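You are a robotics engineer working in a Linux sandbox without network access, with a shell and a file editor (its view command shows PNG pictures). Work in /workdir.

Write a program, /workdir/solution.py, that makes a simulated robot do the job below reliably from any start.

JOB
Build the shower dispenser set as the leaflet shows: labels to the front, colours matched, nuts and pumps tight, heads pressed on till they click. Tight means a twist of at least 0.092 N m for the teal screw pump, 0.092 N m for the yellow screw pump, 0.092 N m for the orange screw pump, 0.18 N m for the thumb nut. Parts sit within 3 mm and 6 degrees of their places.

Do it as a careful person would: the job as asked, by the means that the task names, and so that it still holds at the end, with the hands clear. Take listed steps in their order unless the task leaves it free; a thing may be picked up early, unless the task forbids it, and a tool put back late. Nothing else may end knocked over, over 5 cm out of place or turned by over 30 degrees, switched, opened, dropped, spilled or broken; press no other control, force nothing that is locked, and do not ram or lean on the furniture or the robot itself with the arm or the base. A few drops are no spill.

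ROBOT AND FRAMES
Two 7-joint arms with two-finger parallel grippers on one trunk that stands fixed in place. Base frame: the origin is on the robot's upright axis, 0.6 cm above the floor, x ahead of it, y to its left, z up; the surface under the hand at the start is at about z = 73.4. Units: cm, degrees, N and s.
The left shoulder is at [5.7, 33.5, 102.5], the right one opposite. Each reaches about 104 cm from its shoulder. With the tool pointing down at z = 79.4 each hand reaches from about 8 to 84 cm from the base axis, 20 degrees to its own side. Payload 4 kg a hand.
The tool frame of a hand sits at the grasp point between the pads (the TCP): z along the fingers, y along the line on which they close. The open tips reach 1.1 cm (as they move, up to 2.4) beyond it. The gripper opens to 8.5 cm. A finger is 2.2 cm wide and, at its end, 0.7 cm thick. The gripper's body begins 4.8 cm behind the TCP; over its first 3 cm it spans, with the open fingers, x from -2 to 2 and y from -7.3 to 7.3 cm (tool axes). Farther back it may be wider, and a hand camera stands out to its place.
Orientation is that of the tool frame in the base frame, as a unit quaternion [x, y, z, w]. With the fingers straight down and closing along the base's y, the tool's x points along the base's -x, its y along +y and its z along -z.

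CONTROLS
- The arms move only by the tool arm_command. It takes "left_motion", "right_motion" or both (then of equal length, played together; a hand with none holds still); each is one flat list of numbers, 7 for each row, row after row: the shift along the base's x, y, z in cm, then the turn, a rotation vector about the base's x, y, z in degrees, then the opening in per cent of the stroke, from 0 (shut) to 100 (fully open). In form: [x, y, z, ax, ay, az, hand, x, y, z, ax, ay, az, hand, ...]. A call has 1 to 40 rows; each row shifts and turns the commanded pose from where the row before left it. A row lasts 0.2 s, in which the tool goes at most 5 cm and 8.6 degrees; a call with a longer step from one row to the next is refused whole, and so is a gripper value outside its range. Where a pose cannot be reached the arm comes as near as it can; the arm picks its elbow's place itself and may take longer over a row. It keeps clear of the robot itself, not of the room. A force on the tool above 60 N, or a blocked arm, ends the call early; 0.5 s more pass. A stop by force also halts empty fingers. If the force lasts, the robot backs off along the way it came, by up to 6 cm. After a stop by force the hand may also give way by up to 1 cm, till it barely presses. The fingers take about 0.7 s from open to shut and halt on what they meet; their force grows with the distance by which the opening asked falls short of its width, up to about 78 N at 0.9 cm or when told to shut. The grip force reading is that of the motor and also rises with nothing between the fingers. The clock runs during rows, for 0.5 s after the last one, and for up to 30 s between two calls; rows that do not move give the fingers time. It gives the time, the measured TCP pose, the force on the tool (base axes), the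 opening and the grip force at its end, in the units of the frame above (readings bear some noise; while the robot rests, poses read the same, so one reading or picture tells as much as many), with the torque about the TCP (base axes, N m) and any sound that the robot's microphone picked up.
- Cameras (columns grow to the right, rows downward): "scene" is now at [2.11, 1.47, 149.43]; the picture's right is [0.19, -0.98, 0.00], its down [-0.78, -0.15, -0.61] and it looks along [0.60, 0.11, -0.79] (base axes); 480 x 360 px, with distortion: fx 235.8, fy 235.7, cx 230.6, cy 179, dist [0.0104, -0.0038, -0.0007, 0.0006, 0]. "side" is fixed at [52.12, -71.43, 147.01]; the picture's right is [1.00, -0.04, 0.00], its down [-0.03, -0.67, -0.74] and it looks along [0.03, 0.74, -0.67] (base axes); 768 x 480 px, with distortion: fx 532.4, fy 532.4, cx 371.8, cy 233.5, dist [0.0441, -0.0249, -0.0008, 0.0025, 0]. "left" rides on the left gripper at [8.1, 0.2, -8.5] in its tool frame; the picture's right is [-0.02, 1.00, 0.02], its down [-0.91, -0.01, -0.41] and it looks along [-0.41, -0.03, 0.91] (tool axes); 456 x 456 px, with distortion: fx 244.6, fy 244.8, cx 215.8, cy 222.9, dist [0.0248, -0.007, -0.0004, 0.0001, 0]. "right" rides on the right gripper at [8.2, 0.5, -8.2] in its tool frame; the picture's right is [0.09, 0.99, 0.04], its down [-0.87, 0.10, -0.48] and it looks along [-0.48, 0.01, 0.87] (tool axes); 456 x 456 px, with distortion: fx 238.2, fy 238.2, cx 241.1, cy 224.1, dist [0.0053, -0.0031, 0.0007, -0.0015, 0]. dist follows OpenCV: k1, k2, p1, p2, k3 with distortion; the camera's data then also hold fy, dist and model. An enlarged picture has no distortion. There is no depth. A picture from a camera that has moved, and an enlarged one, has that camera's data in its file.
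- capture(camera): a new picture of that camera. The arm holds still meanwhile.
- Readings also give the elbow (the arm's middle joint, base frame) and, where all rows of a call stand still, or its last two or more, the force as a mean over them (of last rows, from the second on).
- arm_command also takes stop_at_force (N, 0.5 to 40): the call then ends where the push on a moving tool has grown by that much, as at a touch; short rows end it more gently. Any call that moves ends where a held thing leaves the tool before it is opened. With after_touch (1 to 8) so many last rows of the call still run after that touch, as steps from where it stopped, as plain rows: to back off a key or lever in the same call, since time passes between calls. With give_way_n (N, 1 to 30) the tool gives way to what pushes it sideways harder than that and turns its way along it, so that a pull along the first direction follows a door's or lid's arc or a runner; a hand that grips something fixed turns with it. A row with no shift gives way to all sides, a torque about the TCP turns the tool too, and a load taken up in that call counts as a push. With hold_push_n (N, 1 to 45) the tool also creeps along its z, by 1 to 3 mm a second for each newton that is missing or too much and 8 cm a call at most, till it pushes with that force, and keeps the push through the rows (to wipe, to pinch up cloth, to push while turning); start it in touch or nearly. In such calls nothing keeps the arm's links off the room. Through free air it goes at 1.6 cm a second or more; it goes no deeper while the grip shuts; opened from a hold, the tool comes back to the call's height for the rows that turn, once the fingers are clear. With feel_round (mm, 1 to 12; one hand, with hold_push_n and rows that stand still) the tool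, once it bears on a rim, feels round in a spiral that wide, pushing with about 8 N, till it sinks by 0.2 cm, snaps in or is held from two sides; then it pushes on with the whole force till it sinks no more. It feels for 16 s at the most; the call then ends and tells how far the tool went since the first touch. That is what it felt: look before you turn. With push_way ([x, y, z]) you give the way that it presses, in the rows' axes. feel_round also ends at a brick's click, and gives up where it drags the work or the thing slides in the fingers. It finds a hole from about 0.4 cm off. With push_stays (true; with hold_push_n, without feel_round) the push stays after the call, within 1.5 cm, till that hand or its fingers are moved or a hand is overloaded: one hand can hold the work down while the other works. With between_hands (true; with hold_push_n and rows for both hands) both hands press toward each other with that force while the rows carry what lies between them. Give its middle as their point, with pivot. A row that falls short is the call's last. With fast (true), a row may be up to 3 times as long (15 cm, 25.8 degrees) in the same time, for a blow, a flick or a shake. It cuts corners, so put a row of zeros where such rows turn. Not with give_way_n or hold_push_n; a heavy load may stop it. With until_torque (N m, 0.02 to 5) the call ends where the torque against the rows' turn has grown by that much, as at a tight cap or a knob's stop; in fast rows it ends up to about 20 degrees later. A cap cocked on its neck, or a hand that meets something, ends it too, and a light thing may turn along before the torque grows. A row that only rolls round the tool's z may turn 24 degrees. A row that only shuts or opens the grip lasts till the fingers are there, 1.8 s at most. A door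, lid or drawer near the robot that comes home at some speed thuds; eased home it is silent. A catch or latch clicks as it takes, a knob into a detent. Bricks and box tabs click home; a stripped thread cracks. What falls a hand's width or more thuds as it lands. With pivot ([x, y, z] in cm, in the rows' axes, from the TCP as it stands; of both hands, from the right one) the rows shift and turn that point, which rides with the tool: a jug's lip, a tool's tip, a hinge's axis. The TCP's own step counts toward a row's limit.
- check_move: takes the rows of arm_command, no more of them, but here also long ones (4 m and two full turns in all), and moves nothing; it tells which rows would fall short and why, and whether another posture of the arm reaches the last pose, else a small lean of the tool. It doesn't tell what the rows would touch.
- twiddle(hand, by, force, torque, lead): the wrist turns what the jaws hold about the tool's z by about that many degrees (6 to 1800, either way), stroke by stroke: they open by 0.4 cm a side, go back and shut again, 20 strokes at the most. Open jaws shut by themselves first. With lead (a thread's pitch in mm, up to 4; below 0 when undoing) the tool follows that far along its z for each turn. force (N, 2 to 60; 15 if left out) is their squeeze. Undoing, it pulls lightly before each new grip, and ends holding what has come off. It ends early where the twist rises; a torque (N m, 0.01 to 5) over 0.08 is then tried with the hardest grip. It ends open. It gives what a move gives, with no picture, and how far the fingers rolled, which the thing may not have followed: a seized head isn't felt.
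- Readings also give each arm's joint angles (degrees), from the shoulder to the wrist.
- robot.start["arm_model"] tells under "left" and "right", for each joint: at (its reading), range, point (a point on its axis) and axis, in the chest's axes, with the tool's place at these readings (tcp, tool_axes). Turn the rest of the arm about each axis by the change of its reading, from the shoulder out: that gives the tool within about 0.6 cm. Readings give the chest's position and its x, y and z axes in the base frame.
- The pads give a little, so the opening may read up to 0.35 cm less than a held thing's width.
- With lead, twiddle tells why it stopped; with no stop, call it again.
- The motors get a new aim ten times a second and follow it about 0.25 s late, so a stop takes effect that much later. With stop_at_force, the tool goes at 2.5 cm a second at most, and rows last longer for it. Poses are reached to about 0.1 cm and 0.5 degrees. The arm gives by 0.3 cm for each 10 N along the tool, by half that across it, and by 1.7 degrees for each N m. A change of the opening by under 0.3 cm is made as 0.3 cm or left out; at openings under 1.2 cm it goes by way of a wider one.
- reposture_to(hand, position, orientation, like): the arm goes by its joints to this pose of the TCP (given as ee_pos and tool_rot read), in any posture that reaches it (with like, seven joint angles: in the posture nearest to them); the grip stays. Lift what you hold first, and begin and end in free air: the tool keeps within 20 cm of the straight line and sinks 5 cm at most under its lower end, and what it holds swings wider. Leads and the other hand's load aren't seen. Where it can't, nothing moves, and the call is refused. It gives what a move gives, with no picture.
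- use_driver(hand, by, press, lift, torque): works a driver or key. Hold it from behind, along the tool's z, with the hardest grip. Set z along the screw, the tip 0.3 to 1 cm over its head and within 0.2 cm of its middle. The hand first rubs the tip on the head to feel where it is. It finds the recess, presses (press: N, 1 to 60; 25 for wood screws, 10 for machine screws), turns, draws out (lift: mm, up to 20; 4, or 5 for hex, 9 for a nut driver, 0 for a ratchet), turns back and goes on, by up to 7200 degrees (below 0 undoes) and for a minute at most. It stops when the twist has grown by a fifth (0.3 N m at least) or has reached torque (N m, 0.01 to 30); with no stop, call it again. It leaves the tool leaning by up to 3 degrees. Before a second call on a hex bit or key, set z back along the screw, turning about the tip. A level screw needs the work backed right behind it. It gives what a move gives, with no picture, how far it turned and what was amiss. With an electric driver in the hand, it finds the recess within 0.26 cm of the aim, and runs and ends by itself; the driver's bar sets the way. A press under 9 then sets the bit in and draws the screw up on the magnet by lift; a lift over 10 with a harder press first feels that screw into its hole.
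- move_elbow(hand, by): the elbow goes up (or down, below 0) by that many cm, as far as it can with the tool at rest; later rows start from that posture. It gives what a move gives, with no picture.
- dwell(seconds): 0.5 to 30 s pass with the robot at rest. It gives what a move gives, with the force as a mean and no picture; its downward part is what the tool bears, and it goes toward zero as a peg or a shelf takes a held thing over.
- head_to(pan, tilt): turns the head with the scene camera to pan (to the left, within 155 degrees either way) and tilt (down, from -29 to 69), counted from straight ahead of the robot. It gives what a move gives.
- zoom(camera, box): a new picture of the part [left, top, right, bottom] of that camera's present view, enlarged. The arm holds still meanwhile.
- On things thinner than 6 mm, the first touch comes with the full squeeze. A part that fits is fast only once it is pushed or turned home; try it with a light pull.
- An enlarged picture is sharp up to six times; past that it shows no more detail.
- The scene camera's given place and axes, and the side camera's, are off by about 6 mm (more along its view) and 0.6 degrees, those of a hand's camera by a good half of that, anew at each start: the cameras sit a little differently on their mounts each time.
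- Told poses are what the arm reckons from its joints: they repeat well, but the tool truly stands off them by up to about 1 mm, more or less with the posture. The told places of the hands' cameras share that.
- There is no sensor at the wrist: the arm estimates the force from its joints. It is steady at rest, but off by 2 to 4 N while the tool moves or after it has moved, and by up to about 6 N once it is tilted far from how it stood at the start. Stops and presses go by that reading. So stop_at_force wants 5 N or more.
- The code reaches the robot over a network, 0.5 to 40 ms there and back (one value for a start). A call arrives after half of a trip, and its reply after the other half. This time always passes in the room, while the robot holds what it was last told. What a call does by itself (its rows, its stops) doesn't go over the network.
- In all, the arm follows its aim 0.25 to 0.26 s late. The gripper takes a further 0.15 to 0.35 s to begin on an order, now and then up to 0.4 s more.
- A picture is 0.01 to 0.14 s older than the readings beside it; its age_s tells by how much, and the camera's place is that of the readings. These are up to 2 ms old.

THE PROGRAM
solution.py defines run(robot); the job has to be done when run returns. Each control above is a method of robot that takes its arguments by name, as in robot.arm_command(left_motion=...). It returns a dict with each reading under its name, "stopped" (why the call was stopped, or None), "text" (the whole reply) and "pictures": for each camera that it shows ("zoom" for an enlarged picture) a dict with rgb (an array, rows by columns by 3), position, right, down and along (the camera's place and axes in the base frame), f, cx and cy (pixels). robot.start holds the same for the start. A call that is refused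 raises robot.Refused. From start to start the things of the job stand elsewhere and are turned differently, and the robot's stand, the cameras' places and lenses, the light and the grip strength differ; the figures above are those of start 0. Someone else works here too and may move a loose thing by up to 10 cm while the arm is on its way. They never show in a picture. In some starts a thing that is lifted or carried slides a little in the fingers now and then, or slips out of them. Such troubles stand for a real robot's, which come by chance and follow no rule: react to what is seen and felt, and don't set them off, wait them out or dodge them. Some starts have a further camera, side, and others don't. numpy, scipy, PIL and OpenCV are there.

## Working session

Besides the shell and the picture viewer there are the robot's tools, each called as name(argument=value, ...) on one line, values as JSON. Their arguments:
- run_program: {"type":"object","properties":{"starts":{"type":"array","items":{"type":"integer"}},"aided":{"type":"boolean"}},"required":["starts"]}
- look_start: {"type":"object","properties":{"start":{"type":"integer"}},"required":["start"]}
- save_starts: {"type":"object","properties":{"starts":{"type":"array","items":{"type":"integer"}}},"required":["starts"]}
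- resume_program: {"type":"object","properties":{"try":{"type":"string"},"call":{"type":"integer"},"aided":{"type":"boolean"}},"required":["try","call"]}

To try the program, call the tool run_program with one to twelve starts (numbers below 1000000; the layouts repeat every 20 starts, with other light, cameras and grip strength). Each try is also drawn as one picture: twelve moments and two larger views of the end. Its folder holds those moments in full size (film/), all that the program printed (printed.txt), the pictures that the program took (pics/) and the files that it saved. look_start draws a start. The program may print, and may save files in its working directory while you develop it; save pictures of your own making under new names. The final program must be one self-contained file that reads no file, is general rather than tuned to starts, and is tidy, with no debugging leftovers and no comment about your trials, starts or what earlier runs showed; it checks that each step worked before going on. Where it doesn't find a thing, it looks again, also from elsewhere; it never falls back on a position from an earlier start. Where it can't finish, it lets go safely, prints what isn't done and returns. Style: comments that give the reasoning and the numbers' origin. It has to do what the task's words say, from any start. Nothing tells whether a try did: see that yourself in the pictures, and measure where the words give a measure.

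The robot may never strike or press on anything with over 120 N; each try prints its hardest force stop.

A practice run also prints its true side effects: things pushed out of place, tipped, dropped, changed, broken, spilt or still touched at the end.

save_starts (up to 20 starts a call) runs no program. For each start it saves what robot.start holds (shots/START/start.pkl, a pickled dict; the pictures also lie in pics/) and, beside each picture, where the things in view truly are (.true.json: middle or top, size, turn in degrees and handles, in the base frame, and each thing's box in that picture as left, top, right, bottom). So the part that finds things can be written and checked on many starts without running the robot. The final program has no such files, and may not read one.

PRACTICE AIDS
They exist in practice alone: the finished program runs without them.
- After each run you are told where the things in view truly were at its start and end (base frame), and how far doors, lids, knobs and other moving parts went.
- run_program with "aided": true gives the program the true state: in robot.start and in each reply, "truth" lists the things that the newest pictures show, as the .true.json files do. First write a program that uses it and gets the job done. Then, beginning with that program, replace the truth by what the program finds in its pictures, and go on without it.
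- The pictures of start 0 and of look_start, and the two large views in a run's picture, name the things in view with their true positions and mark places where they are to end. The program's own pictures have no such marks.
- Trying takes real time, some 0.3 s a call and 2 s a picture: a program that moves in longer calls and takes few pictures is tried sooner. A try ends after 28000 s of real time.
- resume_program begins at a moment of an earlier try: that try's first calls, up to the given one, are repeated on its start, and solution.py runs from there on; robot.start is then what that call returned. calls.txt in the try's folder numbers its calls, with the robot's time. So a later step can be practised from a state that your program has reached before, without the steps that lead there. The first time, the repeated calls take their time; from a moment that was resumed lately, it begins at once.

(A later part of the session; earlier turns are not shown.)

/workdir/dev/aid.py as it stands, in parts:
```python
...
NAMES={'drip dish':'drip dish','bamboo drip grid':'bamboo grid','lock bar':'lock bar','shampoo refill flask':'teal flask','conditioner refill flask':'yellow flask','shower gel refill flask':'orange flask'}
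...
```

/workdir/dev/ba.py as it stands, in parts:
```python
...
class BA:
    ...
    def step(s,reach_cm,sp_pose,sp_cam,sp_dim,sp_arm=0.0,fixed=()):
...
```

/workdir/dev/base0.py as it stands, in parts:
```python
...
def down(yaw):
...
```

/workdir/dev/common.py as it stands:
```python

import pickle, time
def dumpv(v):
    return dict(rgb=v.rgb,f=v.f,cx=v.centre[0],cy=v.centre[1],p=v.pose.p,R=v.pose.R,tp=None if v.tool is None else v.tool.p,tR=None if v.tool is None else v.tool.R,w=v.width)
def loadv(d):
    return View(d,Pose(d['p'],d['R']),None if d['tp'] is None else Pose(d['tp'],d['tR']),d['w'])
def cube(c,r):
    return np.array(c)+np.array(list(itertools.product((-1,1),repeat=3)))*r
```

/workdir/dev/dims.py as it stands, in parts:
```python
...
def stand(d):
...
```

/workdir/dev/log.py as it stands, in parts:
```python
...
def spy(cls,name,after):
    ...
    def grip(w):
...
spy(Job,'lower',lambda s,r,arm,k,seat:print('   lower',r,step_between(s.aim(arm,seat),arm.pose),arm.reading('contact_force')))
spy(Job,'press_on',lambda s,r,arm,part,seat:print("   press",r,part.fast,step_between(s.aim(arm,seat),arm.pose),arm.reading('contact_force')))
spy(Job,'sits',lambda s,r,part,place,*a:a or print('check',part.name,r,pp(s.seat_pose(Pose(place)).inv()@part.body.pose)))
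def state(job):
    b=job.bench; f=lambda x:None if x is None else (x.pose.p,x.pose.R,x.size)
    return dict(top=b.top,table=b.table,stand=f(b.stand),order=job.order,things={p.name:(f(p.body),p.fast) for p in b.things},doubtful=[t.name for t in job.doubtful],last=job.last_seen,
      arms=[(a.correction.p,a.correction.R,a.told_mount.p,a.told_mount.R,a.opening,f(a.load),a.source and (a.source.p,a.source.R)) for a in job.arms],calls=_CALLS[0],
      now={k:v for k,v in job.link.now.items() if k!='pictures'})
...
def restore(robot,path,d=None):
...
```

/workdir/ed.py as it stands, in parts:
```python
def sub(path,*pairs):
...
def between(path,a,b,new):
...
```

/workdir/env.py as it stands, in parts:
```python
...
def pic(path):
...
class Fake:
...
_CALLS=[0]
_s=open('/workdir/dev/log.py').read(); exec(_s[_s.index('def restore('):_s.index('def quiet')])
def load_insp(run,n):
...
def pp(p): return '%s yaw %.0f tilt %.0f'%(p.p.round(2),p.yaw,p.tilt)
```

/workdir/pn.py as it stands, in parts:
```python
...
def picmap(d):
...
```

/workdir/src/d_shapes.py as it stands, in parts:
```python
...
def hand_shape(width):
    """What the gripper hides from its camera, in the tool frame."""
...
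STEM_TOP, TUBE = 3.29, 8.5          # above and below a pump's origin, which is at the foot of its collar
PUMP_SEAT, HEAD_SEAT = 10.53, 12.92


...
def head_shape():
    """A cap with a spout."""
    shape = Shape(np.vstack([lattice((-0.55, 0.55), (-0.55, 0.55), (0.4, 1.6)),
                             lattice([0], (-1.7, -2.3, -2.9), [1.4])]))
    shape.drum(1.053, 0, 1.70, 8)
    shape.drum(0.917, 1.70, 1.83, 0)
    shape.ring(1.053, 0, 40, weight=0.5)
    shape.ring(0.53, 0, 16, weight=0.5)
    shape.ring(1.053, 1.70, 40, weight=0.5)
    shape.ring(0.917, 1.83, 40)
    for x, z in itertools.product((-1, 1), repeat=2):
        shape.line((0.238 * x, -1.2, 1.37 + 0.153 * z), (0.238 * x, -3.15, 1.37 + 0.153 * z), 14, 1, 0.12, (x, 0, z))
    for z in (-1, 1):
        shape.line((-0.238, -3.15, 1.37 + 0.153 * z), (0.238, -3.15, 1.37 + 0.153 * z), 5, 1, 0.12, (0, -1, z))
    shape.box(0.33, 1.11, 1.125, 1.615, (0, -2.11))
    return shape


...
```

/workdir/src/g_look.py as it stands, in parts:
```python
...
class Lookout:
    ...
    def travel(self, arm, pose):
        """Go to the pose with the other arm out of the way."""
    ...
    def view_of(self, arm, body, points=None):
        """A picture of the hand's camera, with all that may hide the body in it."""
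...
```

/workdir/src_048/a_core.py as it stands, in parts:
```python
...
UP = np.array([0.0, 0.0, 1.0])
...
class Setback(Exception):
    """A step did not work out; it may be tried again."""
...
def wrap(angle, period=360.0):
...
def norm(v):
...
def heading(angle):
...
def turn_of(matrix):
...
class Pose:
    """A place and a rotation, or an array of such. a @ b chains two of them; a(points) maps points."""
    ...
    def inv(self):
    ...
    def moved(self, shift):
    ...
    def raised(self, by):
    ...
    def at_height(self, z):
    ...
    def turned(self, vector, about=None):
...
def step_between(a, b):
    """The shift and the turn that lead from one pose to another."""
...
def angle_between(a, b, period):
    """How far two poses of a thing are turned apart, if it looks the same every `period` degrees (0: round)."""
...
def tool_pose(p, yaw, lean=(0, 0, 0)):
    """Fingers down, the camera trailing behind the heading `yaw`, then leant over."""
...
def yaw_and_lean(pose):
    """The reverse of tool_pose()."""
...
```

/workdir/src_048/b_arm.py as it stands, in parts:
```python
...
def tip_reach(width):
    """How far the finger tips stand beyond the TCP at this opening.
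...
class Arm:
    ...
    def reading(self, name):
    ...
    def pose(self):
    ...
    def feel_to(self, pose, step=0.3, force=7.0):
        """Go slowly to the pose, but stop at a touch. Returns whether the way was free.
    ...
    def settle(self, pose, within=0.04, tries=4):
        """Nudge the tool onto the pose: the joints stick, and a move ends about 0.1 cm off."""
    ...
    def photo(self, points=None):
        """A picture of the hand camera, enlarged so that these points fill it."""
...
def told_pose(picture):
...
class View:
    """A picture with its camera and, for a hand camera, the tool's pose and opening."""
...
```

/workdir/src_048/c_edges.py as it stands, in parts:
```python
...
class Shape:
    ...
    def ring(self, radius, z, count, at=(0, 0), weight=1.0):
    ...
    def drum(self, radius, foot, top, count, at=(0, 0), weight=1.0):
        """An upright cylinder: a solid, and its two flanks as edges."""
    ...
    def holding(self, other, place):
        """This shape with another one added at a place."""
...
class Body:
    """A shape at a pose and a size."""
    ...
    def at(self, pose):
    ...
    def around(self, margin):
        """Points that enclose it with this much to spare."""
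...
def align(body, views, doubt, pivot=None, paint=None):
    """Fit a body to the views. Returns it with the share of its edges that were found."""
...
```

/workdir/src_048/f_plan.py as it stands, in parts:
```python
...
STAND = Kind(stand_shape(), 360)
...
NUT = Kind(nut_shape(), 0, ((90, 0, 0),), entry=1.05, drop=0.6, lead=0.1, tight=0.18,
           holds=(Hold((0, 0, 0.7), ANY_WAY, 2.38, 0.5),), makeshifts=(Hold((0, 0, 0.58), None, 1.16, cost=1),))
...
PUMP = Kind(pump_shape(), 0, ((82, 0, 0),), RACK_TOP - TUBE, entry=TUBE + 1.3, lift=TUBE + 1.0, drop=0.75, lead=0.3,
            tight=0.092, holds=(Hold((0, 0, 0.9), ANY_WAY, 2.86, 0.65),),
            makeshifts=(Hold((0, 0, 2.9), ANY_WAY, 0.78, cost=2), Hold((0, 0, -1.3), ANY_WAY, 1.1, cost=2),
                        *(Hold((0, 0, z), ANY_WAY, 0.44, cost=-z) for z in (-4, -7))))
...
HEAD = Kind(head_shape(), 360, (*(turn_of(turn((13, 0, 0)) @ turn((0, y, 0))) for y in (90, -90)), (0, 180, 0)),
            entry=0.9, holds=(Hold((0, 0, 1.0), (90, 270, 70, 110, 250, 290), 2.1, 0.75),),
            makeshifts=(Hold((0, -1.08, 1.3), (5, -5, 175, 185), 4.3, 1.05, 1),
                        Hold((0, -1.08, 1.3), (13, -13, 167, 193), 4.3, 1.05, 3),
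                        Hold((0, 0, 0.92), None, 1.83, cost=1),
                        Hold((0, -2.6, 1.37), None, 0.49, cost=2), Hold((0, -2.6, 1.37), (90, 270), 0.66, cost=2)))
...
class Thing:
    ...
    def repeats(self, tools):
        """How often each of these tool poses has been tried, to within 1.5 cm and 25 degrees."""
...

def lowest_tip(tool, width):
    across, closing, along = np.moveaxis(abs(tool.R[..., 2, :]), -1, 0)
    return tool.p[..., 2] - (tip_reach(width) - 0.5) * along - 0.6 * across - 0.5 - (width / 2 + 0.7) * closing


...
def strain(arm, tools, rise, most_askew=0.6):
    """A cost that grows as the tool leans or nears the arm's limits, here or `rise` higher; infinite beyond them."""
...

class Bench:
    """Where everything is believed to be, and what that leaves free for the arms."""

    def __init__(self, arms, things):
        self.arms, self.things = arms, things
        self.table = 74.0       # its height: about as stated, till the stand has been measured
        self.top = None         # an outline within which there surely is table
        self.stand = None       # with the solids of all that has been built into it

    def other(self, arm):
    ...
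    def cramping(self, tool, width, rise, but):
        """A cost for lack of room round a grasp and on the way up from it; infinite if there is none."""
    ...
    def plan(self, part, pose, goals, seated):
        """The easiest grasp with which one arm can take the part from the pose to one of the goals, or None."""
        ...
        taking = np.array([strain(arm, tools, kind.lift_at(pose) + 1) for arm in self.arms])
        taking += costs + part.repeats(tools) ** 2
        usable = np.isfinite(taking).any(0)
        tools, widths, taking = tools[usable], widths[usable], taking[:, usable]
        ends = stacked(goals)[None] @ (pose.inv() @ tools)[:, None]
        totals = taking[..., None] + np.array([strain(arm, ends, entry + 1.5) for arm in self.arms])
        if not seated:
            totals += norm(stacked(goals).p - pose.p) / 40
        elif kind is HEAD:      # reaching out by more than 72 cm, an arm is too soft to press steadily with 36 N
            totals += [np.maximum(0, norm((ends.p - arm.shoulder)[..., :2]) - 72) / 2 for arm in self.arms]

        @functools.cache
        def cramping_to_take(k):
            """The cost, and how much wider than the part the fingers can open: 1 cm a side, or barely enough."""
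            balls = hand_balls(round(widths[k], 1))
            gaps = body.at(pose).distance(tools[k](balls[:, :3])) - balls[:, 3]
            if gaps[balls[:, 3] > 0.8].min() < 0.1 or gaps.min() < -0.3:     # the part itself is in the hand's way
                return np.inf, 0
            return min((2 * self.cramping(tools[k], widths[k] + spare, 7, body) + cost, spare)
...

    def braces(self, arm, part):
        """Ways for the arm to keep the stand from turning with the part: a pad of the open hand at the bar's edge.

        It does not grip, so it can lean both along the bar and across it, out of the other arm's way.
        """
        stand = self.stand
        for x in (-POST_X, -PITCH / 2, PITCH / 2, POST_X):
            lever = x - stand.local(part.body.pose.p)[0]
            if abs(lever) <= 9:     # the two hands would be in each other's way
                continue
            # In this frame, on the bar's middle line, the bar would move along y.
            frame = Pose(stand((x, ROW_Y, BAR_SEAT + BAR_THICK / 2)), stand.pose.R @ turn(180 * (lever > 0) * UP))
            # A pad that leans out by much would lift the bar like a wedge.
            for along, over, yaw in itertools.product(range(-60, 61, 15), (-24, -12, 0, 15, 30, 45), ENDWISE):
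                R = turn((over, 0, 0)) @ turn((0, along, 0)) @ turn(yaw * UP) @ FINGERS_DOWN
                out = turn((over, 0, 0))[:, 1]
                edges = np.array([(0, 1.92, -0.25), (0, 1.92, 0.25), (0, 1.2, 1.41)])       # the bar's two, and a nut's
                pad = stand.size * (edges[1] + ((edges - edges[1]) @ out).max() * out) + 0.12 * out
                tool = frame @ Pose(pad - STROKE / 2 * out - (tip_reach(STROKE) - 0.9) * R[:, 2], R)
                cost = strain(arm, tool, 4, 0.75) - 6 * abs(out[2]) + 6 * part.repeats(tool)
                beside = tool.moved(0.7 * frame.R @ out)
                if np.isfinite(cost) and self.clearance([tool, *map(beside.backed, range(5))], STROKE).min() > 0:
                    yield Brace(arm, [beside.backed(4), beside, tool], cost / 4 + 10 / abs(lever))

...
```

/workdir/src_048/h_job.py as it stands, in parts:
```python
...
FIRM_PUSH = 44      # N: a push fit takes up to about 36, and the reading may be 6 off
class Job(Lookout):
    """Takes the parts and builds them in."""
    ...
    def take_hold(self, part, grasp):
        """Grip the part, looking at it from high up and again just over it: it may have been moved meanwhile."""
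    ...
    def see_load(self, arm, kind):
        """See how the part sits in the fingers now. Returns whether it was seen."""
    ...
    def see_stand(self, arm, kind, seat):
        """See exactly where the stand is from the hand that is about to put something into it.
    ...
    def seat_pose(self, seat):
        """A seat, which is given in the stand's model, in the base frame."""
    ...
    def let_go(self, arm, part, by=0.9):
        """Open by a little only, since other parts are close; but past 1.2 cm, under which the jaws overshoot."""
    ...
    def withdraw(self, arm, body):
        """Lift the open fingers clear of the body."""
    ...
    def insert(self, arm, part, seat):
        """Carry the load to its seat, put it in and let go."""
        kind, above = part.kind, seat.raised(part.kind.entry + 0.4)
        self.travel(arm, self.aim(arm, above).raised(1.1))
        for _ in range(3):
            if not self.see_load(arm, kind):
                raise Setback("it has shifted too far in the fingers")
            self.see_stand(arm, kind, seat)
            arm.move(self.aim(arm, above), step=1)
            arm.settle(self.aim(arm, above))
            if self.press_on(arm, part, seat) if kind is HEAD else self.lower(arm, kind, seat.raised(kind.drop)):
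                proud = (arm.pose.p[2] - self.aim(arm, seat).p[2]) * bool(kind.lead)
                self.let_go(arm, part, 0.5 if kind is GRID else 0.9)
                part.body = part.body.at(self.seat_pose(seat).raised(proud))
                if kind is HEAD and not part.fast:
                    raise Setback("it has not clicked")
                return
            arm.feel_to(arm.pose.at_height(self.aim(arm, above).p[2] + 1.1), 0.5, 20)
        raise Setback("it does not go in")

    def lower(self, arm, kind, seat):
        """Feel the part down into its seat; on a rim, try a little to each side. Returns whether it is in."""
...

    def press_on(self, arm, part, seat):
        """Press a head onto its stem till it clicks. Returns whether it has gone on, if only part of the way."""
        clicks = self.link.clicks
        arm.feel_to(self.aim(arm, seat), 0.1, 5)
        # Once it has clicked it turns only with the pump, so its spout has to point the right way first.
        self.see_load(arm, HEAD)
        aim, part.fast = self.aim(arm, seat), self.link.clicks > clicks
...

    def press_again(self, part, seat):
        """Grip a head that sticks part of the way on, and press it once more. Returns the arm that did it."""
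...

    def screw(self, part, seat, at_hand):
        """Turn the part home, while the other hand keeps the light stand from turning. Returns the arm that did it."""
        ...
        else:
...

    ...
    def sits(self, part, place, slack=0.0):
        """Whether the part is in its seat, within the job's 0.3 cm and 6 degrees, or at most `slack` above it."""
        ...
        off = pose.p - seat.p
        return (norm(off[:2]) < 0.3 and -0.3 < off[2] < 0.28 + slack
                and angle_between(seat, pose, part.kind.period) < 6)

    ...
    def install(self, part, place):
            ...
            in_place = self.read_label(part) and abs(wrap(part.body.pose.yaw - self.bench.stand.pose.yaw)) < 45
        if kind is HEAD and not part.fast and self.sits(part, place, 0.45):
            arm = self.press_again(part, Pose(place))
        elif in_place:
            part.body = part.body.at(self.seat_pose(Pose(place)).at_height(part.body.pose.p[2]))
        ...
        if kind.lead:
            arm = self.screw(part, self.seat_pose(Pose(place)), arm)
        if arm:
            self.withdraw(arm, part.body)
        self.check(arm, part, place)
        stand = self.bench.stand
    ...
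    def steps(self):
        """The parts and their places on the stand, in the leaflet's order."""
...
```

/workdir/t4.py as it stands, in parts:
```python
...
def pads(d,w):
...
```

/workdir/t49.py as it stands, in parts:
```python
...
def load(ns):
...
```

```bash
cd /workdir && awk '/^PRESS/{p=1} p{print} /^   press/{p=0}' runs/051_start237/log.txt | grep -v "fit[0-9]" | sed -E 's/ +#[0-9]+ t=[0-9]+ arm_command \{[^}]*\} [lr] \[[^,]*, [^,]*, ([^]]*)\] F \[[^,]*, [^,]*, ([^]]*)\] M \[[^]]*\] w [^ ]* ([^ ]*)/\1:\2/' | tr '\n' ' ' | sed 's/PRESS/\nPRESS/g' | cut -c1-420; echo; for f in runs/0[2-4]*/log.txt; do grep -h "snap" $f | sed -E 's/.* F \[[^,]*, [^,]*, ([^]]*)\] M \[[^]]*\] w [^ ]* ([^ ]*).*/\1(\2)/' | tr '\n' ' '; done | fold -w 220 | head -14
```

```text
PRESS left reach 70.4 lean 8 aim [67.98  0.7  91.29] 92.04:1.0 stopped in row 12 (left hand): force 92.01:3.7  91.94:7.4  91.88:11.4  91.77:14.1  91.7:17.8  91.25:18.2 heard: snap 91.28:2.6     press True True [ 0.06  0.03  0.01  0.14 -0.19  0.11] [ 1.2 -0.1  2.6] 
PRESS right reach 65.2 lean 1 aim [61.5   0.44 91.2 ] 91.97:2.9 stopped in row 10 (right hand): force 91.94:7.8  91.86:11.3  91.83:14.9  91.77:19.1  91.67:23.6  91.62:26.6  91.56:30.7  91.21:31.0  90.78:29.6  90.34:30.1  90.21:34.7  90.16:41.6  90.14:47.5  90.19:1.5     press True False [ 0.03  0.03 -1.   -0.21  0.05  0.29] [ 0.9 -1.   1.5] 
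PRESS right reach 65.2 lean 1 aim [61.42  0.68 91.32] 91.67:5.6  91.65:10.9  91.64:15.4  91.56:18.7  91.31:21.0 heard: snap 91.33:6.7     press True True [0.07 0.04 0.04 0.54 0.26 0.17] [-1.  -0.9  6.7] 
PRESS right reach 59.7 lean 0 aim [54.82  0.67 91.28] 92.04:2.8 stopped in row 11 (right hand): force 92.01:6.9  91.98:10.1  91.9:15.4  91.78:19.7  91.73:24.8  91.68:29.9  90.99:27.0 heard: snap 91.05:3.3     press True True [-0.08  0.02 -0.21 -0.14 -0.05  0.18] [0.6 0.1 3.3] 

28.0(67.9) 21.8(67.5) 20.9(67.9) 17.3(43.6) 23.2(44.2) 18.7(43.9) 28.5(53.7) 23.0(53.5) 29.9(53.6) 8.1(75.0) 9.9(74.9) 32.2(39.4) 6.8(96.9) 6.6(96.7) 9.6(96.3) 7.3(94.6) 14.3(94.8) 8.9(94.3) 24.1(40.0) 27.6(40.7) 22.0(40
.4) 26.6(91.5) 23.2(91.9) 23.8(92.0) 8.7(39.7) 17.5(40.0) 12.3(39.9) 22.7(54.8) 17.7(54.7) 16.6(55.2) 11.8(66.2) 9.9(66.9) 9.2(66.4) 8.1(44.4) 9.7(45.0) 7.8(44.4) 1.5(74.4) 1.0(74.4) 7.3(74.6) 20.6(71.1) 26.9(70.9) 27.1(
70.5) 12.5(69.1) 16.5(68.7) 15.4(68.7) 4.9(50.4) 6.6(50.0) 7.6(49.5) 22.7(79.5) 19.5(79.5) 27.7(79.7) 28.8(40.8) 25.5(40.5) 28.4(41.1) 12.5(37.6) 24.9(37.7) 12.1(37.4) 1.1(74.9) 1.7(74.8) 2.6(74.7) 3.0(74.6) 4.8(49.9) 5.
3(49.4) 5.3(49.9) 11.1(69.1) 10.6(69.1) 6.3(69.3) 8.4(88.0) 12.1(88.1) 5.2(87.7) 15.9(50.3) 24.9(49.9) 14.8(31.6) 9.9(32.2) 6.5(31.8) 5.6(45.7) 6.3(45.9) 20.4(95.3) 32.2(94.5) 15.2(95.0) 30.6(62.7) 26.7(62.4) 27.7(63.0) 
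14.9(67.3) 13.9(67.4) 18.6(67.7) 11.9(56.0) 14.1(56.4) 7.2(55.6) 28.6(82.0) 28.5(67.6) 28.6(63.2) 9.2(56.2) 10.5(54.5) 13.2(56.3) 23.4(56.2) 20.3(64.0) 26.9(65.5) 28.9(47.9) 27.2(47.6) 25.3(47.3) 28.6(38.3) 25.0(37.9) 24
.9(32.5) 10.7(76.5) 14.1(77.3) 16.9(76.8) 9.6(77.4) 11.3(76.5) 12.7(77.2) 21.7(83.5) 25.8(84.4) 18.5(84.5) 26.9(30.2) 28.4(29.6) 17.8(30.1) 26.1(29.4) 2.9(33.3) 1.8(32.6) 6.3(33.5) 28.0(67.2) 11.9(52.1) 11.4(67.5) 
```

```bash
cd /workdir && python pn.py 050_start252 1385 1451; sed -n '1392,1420p' runs/050_start252/calls.txt | tr '\n' ';' | sed 's/ s arm_command//g'
```

```text
450 450
[(1388, '1448'), (1389, '1449'), (1390, '1450'), (1397, '1457'), (1412, '1472'), (1413, '1473'), (1415, '1475'), (1416, '1476'), (1418, '1478'), (1419, '1479'), (1429, '1489'), (1431, '1491'), (1433, '1493'), (1435, '1495'), (1437, '1497'), (1439, '1499'), (1443, '1503'), (1444, '1504'), (1446, '1506'), (1447, '1507'), (1449, '1509'), (1450, '1510')]
1392 2175.1;1393 2175.8;1394 2176.5;1395 2177.2;1396 2179.9;1397 2179.9 s zoom;1398 2181.0;1399 2181.8;1400 2182.6;1401 2183.3;1402 2184.0;1403 2184.7;1404 2185.4;1405 2186.1;1406 2186.8;1407 2188.4;1408 2189.5;1409 2191.6;1410 2192.8;1411 2194.3;1412 2194.3 s zoom;1413 2194.3 s zoom;1414 2197.5;1415 2197.5 s zoom;1416 2197.5 s zoom;1417 2201.5;1418 2201.5 s zoom;1419 2201.5 s zoom;1420 2207.8;
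```

View /workdir/pics/m.png

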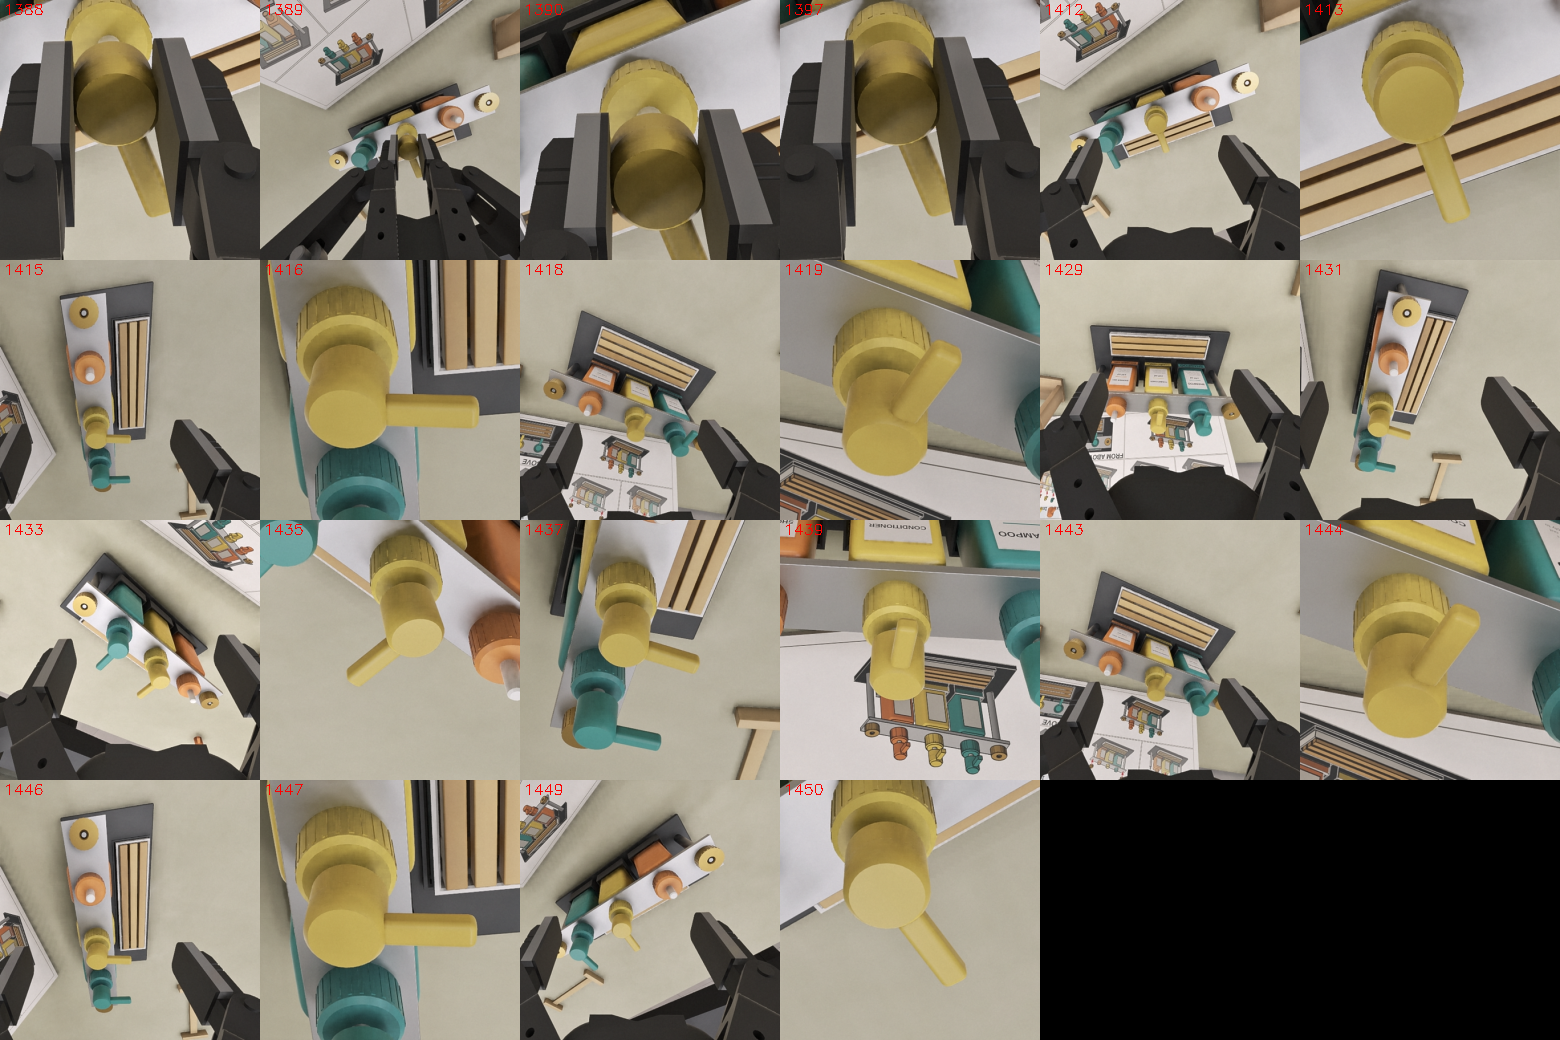

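```bash
cd /workdir && cat > t53.py <<'E'
from env import *
from pn import picmap
d='runs/050_start252'; m=picmap(d)[0]
job=restore(Fake(),'/workdir/runs/051_start252/state_ready.pkl'); b=job.bench
shape=STAND.shape
for name,place in job.steps()[:11]: shape=shape.holding(job.things[name].kind.shape,np.array(place))
def views(ns):
    ps=[pic(m[n]) for n in ns]; arm=max(job.arms,key=lambda a:sum((told_pose(p)@a.told_mount.inv()).tilt for p in ps))
    vs=[View(p,told_pose(p)@arm.correction,told_pose(p)@arm.told_mount.inv(),8.5) for p in ps]
    for v in vs: v.screens=[Body(hand_shape(8.5),v.tool)]
    print(arm.side); return vs
st=Body(shape,b.stand.pose.moved([.6,2.2,0]).turned(-2*UP,b.stand.pose.p+[.6,2.2,0]),b.stand.size)
b.stand,q=align(st,views([1412,1415,1418]),[1,1,0,0,0,4,0]); print(pp(b.stand.pose),q)
S=dict(job.steps())
for name,ns in (('yellow head',[1413,1416,1419]),('yellow head',[1444,1447,1450]),('yellow pump',[1413,1416,1419]),('teal head',[1412,1415,1418,1437])):
    seat=job.seat_pose(Pose(S[name])); body,q=align(Body(job.things[name].kind.shape,seat,b.stand.size),views(ns),[.4,.4,.6,3,3,25*('head' in name),0])
    r=seat.inv()@body.pose; print(name,q,r.p,turn_of(r.R))
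arm=job.arms[1]
for n in (1388,1397): t=told_pose(pic(m[n]))@arm.told_mount.inv(); print(pp(t))
print(job.seat_pose(Pose(S['yellow head'])).p)
E
python t53.py; grep -n "^check.*head\|inspect fit.* head \[" runs/051_start239/log.txt runs/051_start237/log.txt | sed 's/.*inspect/inspect/' | cut -c1-150; cat dev/aid.py | head -30; grep "saved orange_pump\|saved teal_head\|saved yellow_head" runs/051_start23*/log.txt
```

```text
left
[62.17  9.76 74.59] yaw -95 tilt 0 0.45733361342009204
left
yellow head 0.6361455714535283 [-0.059 -0.093  0.095] [-7.21   2.604 -2.091]
left
yellow head 0.5883264737673162 [-0.094 -0.108  0.078] [-7.549  3.138 -1.908]
left
yellow pump 0.3843070795890659 [-0.051 -0.044  0.042] [ 0.006  0.008 -0.   ]
left
teal head 0.6635288397900915 [0.06  0.021 0.089] [-3.471 -0.947  1.034]
[63.16 10.9  92.81] yaw -25 tilt 174
[63.29 10.7  91.28] yaw -24 tilt 175
[64.867  9.503 87.041]
inspect fit142 teal head [55.98  7.39 87.77] yaw 86 tilt 4
runs/051_start239/log.txt:282:check teal head True [0.05 0.01 0.01] yaw -0 tilt 1
runs/051_start239/log.txt:311:check yellow head True [0.04 0.01 0.05] yaw -1 tilt 2
inspect fit183 orange head [ 66.38 -22.82  75.82] yaw 99 tilt 90
inspect fit185 orange head [75.15 27.81 80.38] yaw -96 tilt 110
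inspect fit204 orange head [ 66.67 -25.13  76.14] yaw 97 tilt 90
inspect fit206 orange head [73.63 25.6  80.13] yaw 47 tilt 59
runs/051_start237/log.txt:222:check teal head True [ 0.01 -0.02  0.06] yaw 0 tilt 1
inspect fit137 yellow head [61.4   0.54 88.93] yaw -180 tilt 1
runs/051_start237/log.txt:274:check yellow head True [ 0.02 -0.02  0.07] yaw -0 tilt 1
runs/051_start237/log.txt:301:check orange head True [0.01 0.02 0.07] yaw 1 tilt 1

import sys
NAMES={'drip dish':'drip dish','bamboo drip grid':'bamboo grid','lock bar':'lock bar','shampoo refill flask':'teal flask','conditioner refill flask':'yellow flask','shower gel refill flask':'orange flask'}
for c in COLOURS: NAMES[c+' screw pump']=c+' pump'; NAMES[c+' pump head']=c+' head'
def tpose(t):
    p=upright([*t['centre'][:2],t['foot_top_z'][0]],t['yaw'])
    if 'head' in t['name']: p=p@Pose([0,(t['size'][1]-t['size'][0])/2,0])
    if 'screw' in t['name']: p=p.raised(t['size'][2]*(1-3.29/11.8))
    return p
runs/051_start237/log.txt:== saved orange_pump call 1060 t 1640.7
runs/051_start237/log.txt:== saved teal_head call 1101 t 1691.4
runs/051_start237/log.txt:== saved yellow_head call 1187 t 1811.4
runs/051_start239/log.txt:== saved orange_pump call 1058 t 1717.3
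runs/051_start239/log.txt:== saved teal_head call 1140 t 1833.2
runs/051_start239/log.txt:== saved yellow_head call 1182 t 1886.4
```

```bash
cd /workdir && sed -n 60,160p src/a_core.py; python - <<'E'
import json,glob
f=glob.glob('/workdir/shots/*/pics/*scene*.true.json')[0]; d=json.load(open(f)); d=d if isinstance(d,list) else d.get('things',d); print([t for t in d if 'head' in t['name']][0])
E
grep -h "^plan.*head" runs/0[34]*/log.txt | awk '{print $10}' | sort -n | uniq -c | tr '\n' ';'
```

```text
    return v / np.maximum(norm(v), 1e-9)[..., None]


def bearing(v):
    """The angle of a vector about the z axis; heading() is the reverse."""
    return np.degrees(np.arctan2(v[..., 1], v[..., 0]))


def heading(angle):
    return np.array([np.cos(np.radians(angle)), np.sin(np.radians(angle)), 0.0])


def turn(vector):
    """Matrix of a rotation vector in degrees."""
    return cv2.Rodrigues(np.radians(np.asarray(vector, float)))[0]


def turn_of(matrix):
    return Rotation.from_matrix(matrix).as_rotvec(degrees=True)


def lean_of(axis):
    """The level rotation vector that takes the upright into this direction."""
    about = np.cross(UP, axis)
    return unit(about) * np.degrees(np.arctan2(norm(about), axis[2]))


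class Pose:
    """A place and a rotation, or an array of such. a @ b chains two of them; a(points) maps points."""

    def __init__(self, p=(0, 0, 0), R=None):
        self.p = np.array(p, float)
        self.R = np.eye(3) if R is None else np.array(R, float)

    def __matmul__(self, other):
        return Pose((self.R @ other.p[..., None])[..., 0] + self.p, self.R @ other.R)

    def __getitem__(self, index):
        return Pose(self.p[index], self.R[index])

    def __call__(self, points):
        return np.asarray(points, float) @ self.R.T + self.p

    def inv(self):
        return Pose(-self.R.T @ self.p, self.R.T)

    def moved(self, shift):
        return Pose(self.p + shift, self.R)

    def raised(self, by):
        return self.moved(np.multiply.outer(by, UP))

    def backed(self, by):
        return self.moved(-by * self.R[:, 2])

    def at_height(self, z):
        return self.raised(z - self.p[2])

    def turned(self, vector, about=None):
        about = self.p if about is None else about
        return Pose(about + turn(vector) @ (self.p - about), turn(vector) @ self.R)

    @property
    def yaw(self):
        return bearing(self.R[:, 0])

    @property
    def tilt(self):
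        return np.degrees(np.arccos(np.clip(self.R[..., 2, 2], -1, 1)))


def stacked(poses):
    return Pose([pose.p for pose in poses], [pose.R for pose in poses])


def step_between(a, b):
    """The shift and the turn that lead from one pose to another."""
    return np.r_[b.p - a.p, turn_of(b.R @ a.R.T)]


def angle_between(a, b, period):
    """How far two poses of a thing are turned apart, if it looks the same every `period` degrees (0: round)."""
    off = a.inv() @ b
    return max(off.tilt, abs(wrap(off.yaw, period)) if period else 0)


def upright(p, yaw=0.0):
    return Pose(p, turn(yaw * UP))


def tool_pose(p, yaw, lean=(0, 0, 0)):
    """Fingers down, the camera trailing behind the heading `yaw`, then leant over."""
    return Pose(p, turn(lean) @ turn(yaw * UP) @ FINGERS_DOWN)


def yaw_and_lean(pose):
    """The reverse of tool_pose()."""
    lean = lean_of(-pose.R[:, 2])
    return bearing(-(turn(-lean) @ pose.R)[:, 0]), lean
{'name': 'teal pump head', 'centre': [39.9, -39.7, 75.7], 'size': [2.1, 4.4, 1.8], 'yaw': -167.0, 'tilt': 0, 'foot_top_z': [74.7, 76.6], 'box': [352, 200, 365, 208]}
     91 0;      1 1;      5 2;      1 6;     12 8;      3 15;      2 22;      3 23;      2 30;      3 31;      3 38;      8 45;     11 46;
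```

```bash
cd /workdir && rm -rf src_050 && cp -r src src_050 && cat > /tmp/e4.py <<'E'
from ed import *
sub('src/d_shapes.py','PUMP_SEAT, HEAD_SEAT = 10.53, 12.92\n','PUMP_SEAT, HEAD_SEAT, HEAD_TOP = 10.53, 12.92, 1.83\n',
 'shape.drum(0.917, 1.70, 1.83, 0)','shape.drum(0.917, 1.70, HEAD_TOP, 0)','shape.ring(0.917, 1.83, 40)','shape.ring(0.917, HEAD_TOP, 40)')
sub('src/f_plan.py','''def lowest_tip(''','''def prod_pose(point, yaw, lean):
    """The tool pose that has the lowest part of the shut fingers on the point: their flat end or else a corner."""
    axes = tool_pose(point + 0.5 * UP, yaw, lean * heading(yaw + 90))
    return axes @ Pose([0.6 * np.sign(lean), 0, 0.5 - tip_reach(0)])


def lowest_tip(''','''class Bench:
''','''def softness(arm, tools):
    """A cost for pressing: reaching out by more than 72 cm, an arm is too soft to push steadily with 36 N."""
    return np.maximum(0, norm((tools.p - arm.shoulder)[..., :2]) - 72) / 2


class Bench:
''','''        elif kind is HEAD:      # reaching out by more than 72 cm, an arm is too soft to press steadily with 36 N
            totals += [np.maximum(0, norm((ends.p - arm.shoulder)[..., :2]) - 72) / 2 for arm in self.arms]
''','''        elif kind is HEAD:
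            totals += [softness(arm, ends) for arm in self.arms]
''','''    def braces(self''','''    def plan_pressing(self, part, at_hand):
        """The arm, and its tool pose, for pressing on a head's top with the spout in its camera's sight."""
        def cost(option):
            arm, tool = option
            return (strain(arm, tool, 2.5) + softness(arm, tool) + 0.4 * (arm is not at_hand) + part.repeats(tool)
                    + self.cramping(tool, 0, 2, head) + 0.2 * tool.R[:, 0] @ head.pose.R[:, 1])

        head = part.body
        tools = [prod_pose(head((0, 0, HEAD_TOP)), head.pose.yaw + 90 + aside, lean)
                 for aside in range(-120, 121, 20) for lean in range(-30, 31, 6)]
        best = min(itertools.product(self.arms, tools), key=cost)
        if np.isinf(cost(best)):
            raise Setback("neither arm can press on it")
        return best

    def braces(self''')
sub('src/h_job.py','''            if self.press_on(arm, part, seat) if kind is HEAD else self.lower(arm, kind, seat.raised(kind.drop)):
                proud = (arm.pose.p[2] - self.aim(arm, seat).p[2]) * bool(kind.lead)
''','''            if self.stick_on(arm, part, seat) if kind is HEAD else self.lower(arm, kind, seat.raised(kind.drop)):
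                proud = (arm.pose.p[2] - self.aim(arm, seat).p[2]) * (kind in (NUT, PUMP, HEAD))
''','''                if kind is HEAD and not part.fast:
                    raise Setback("it has not clicked")
''','','''        if kind is HEAD and not part.fast and self.sits(part, place, 0.45):
            arm = self.press_again(part, Pose(place))
''','''        if kind is HEAD and not part.fast and self.on_stem(part, place):
            arm = self.straighten(part, Pose(place))
''','''            arm = self.screw(part, self.seat_pose(Pose(place)), arm)
''','''            arm = self.screw(part, self.seat_pose(Pose(place)), arm)
        elif kind is HEAD and not part.fast:
            arm = self.press_home(part, Pose(place), arm)
''','-0.3 < off[2] < 0.28 + slack','-0.6 < off[2] < 0.28 + slack')
between('src/h_job.py','    def press_on(','    def screw(','''    def bear_down(self, arm, part, aim, enough):
        """Push a head down toward the aim, harder step by step, till it clicks or the push is `enough`."""
        clicks, asked, push = self.link.clicks, arm.pose, 0.0
        while not (part.fast or push > FIRM_PUSH or asked.p[2] < aim.p[2] - 5 or enough(push)):
            # The arm gives by 0.6 to 1.4 cm for each 10 N, the more the farther it reaches, and it lets up
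            # when it has given by 3 cm. So just short of that, what is left of the push comes in one step.
            given, row = arm.pose.p[2] - asked.p[2], step_between(arm.pose, aim)
            row[2] = -np.clip(given * (FIRM_PUSH / max(push, 1) - 1), 0.4, 2.2) if given > 2.5 else -0.4
            stopped = arm.send([row])["stopped"]
            asked, push = asked.moved(row[:3]).turned(row[3:]), arm.reading("contact_force")[2]
            part.fast = self.link.clicks > clicks
            if stopped:
                return
        arm.send([step_between(asked, arm.pose) / 5] * 5)       # ease off, so as not to spring on letting go

    def stick_on(self, arm, part, seat):
        """Push the gripped head onto its stem as hard as the pads allow. Returns whether it sticks there."""
        clicks = self.link.clicks
        arm.feel_to(self.aim(arm, seat), 0.1, 5)
        # Once it has clicked it turns only with the pump, so its spout has to point the right way first.
        self.see_load(arm, HEAD)
        aim, part.fast = self.aim(arm, seat), self.link.clicks > clicks
        if angle_between(aim, arm.pose, 360) > 3 or norm((aim.p - arm.pose.p)[:2]) > 0.25:
            return part.fast

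        def sticks():
            """It meets the stem 0.75 cm over its seat, and stays on from 0.15 cm further down."""
            return arm.pose.p[2] < aim.p[2] + 0.6 * arm.load.size

        # From 0.6 of the grip's force on, it begins to slide, roll and pitch between the pads.
        self.bear_down(arm, part, aim, lambda push: push > 0.4 * arm.reading("gripper_force") and sticks())
        return part.fast or sticks()

    def on_stem(self, part, place):
        """Whether a head sticks on its stem, wherever its spout points."""
        off = part.body.pose.p - self.bench.stand(place)
        return norm(off[:2]) < 0.4 and abs(off[2]) < HEAD.entry and part.body.pose.tilt < 20

    def straighten(self, part, seat):
        """Grip a head that sticks part of the way on, turn it true and push again. Returns the arm that did it."""
        grasp = self.bench.plan(part, part.body.pose, [self.seat_pose(seat)], True)
        if grasp is None:
            raise Setback("neither arm can get at it")
        arm = grasp.arm
        self.take_hold(part, grasp)
        for _ in range(2):
            arm.settle(self.aim(arm, seat).at_height(arm.pose.p[2]))
            if self.stick_on(arm, part, seat):
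                break
        self.let_go(arm, part)
        return arm

    def press_home(self, part, seat, at_hand):
        """Press on a head's top with the shut fingers till it clicks. Returns the arm that did it."""
        def askew(_):
            """Whether it has swung round on its stem."""
            view = self.view_of(arm, part.body, part.body.around(1.0))
            body, share = align(part.body, [view], [0.1, 0.1, 0.4, 0, 0, 10, 0])
            return share > 0.3 and abs(wrap(body.pose.yaw - self.bench.stand.pose.yaw)) > 3.5

        self.withdraw(at_hand, part.body)
        part.body = part.body.at(self.seat_pose(seat).at_height(part.body.pose.p[2]))
        arm, tool = self.bench.plan_pressing(part, at_hand)
        on_head, part.tried = part.body.pose.inv() @ tool, (*part.tried, tool)
        self.travel(arm, tool.raised(1.5))
        arm.grip(0)
        self.see_stand(arm, HEAD, seat)
        part.body = part.body.at(self.seat_pose(seat).at_height(part.body.pose.p[2]))
        aim = self.seat_pose(seat) @ on_head
        arm.settle(aim.raised(HEAD.entry + 0.2))
        clicks = self.link.clicks
        arm.feel_to(aim.raised(-0.2), 0.1, 5)
        part.fast = self.link.clicks > clicks
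        self.bear_down(arm, part, aim, askew)
        if not part.fast:
            raise Setback("it has not clicked")
        return arm

''')
sub('dev/log.py',"spy(Job,'press_on',","spy(Bench,'plan_pressing',lambda s,r,part,a:print('prod',r[0].side,'lean %.0f aside %.0f reach %.0f'%(180-r[1].tilt,wrap(yaw_and_lean(r[1])[0]-part.body.pose.yaw-90),norm((r[1].p-r[0].shoulder)[:2]))))\nspy(Job,'stick_on',",
"def state(job):","""_bd=Job.bear_down
def _bear(s,arm,part,aim,enough):
    send=arm.send
    def tr():
        if 'truth' not in s.link.now: return ''
        arm.photo(); T=[t for t in s.link.now['truth'] if NAMES.get(t['name'])==part.name]
        return T and '<%.0f,%.0f,%.1f>'%(wrap(T[0]['yaw']-s.bench.stand.pose.yaw),T[0].get('tilt',0),T[0]['foot_top_z'][1]-s.bench.stand((0,0,HEAD_SEAT+HEAD_TOP))[2])
    def loud(rows):
        r=send(rows); d=step_between(aim,arm.pose); out.append('%.2f:%.0f(%.0f)%s'%(d[2],arm.reading('contact_force')[2],10*norm(d[3:]),tr())); return r
    arm.send=loud; out=['BEAR',part.name,arm.side,'grip %.0f'%arm.reading('gripper_force') if arm.load else 'tips',tr()]
    try: _bd(s,arm,part,aim,enough)
    finally: del arm.send; print(*out,part.fast)
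Job.bear_down=_bear
def state(job):""")
E
PYTHONPATH=. python /tmp/e4.py; awk 'length>120' src/*.py; ./mk xr; python - <<'E'
import sys; sys.path.insert(0,'/workdir')
from env import *
for lean in (-20,0,12):
    t=prod_pose(np.zeros(3),37,lean); print([t((x,0,tip_reach(0)-.5)) for x in (-.6,.6)], lowest_tip(t,0))
E
```

```text
[array([0.901, 0.679, 0.91 ]), array([0. , 0. , 0.5])] -7.180173560364524e-17
[array([0.479, 0.361, 0.5  ]), array([-0.479, -0.361,  0.5  ])] 0.0
[array([0. , 0. , 0.5]), array([-0.937, -0.706,  0.749])] -8.881991131665162e-17
```

resume_program(try="051_start239", call=1058, aided=true)

```text
start 239: the program ran to its end; ended at 3232 s after 608 calls; force stops 0; side effects: none; picture: runs/052_start239/film.png
truly, at the start (base frame, cm): dispenser stand middle [59.2, 13.7, 79.9], turned 87.0 degrees; shampoo refill flask middle [44.3, 26.4, 79.6], turned 97.0 degrees; conditioner refill flask middle [61.8, 37.4, 79.6], turned 104.0 degrees; shower gel refill flask middle [73.5, 44.7, 79.6], turned -162.0 degrees; lock bar middle [46.0, 44.6, 75.5], turned -108.0 degrees; drip dish middle [37.8, 6.4, 74.6], turned -108.0 degrees; bamboo drip grid middle [34.1, 27.5, 74.6], turned 75.0 degrees; thumb nut middle [40.5, -6.4, 74.5], turned -104.0 degrees; thumb nut middle [35.9, -15.7, 74.5], turned -93.0 degrees; teal screw pump middle [64.2, -18.7, 81.5], turned 26.0 degrees; yellow screw pump middle [65.0, -25.1, 81.5], turned 5.0 degrees; orange screw pump middle [63.4, -12.2, 81.5], turned -83.0 degrees; teal pump head middle [46.1, -20.9, 74.8], turned -123.0 degrees; yellow pump head middle [50.0, -12.2, 74.8], turned -112.0 degrees; orange pump head middle [41.2, -14.6, 74.8], turned -63.0 degrees; pump rack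 middle [64.2, -18.7, 79.0], turned -83.0 degrees
truly, at the end (base frame, cm): dispenser stand middle [59.3, 13.7, 79.9], turned 87.0 degrees; shampoo refill flask middle [56.0, 7.4, 80.6], turned 87.0 degrees; conditioner refill flask middle [56.3, 13.8, 80.6], turned 87.0 degrees; shower gel refill flask middle [56.7, 20.3, 80.6], turned 87.0 degrees; lock bar middle [56.4, 13.8, 84.6], turned 87.0 degrees; drip dish middle [62.4, 13.5, 75.6], turned -93.0 degrees; bamboo drip grid middle [62.4, 13.6, 76.0], turned 87.0 degrees; thumb nut middle [56.9, 25.4, 85.4], turned -103.0 degrees; thumb nut middle [55.7, 2.2, 85.4], turned -89.0 degrees; teal screw pump middle [56.0, 7.4, 82.2], turned 69.0 degrees; yellow screw pump middle [56.3, 13.8, 82.2], turned -133.0 degrees; orange screw pump middle [56.7, 20.3, 82.2], turned 49.0 degrees; teal pump head middle [57.2, 7.3, 88.4], turned 87.0 degrees; yellow pump head middle [57.5, 13.7, 88.4], turned 88.0 degrees; orange pump head middle [60.0, 23.7, 76.3], turned 119.0 degrees; leaflet middle [82.7, 16.2, 86.9], turned -88.0 degrees
resume /workdir/runs/051_start239/state_orange_pump.pkl
FAILED Setback('the orange head could not be fitted') ['orange head: it has not clicked', 'orange head: neither arm can take it there', 'orange head: neither arm can take it there', 'orange head: neither arm can take it there', 'orange head: neither arm can take it there', 'orange head: neither arm can take it there', 'orange head: neither arm can take it there', 'orange head: neither arm can take it there', 'orange head: neither arm can take it there', 'orange head: neither arm can take it there', 'orange head: neither arm can take it there', 'orange head: neither arm can take it there']
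```

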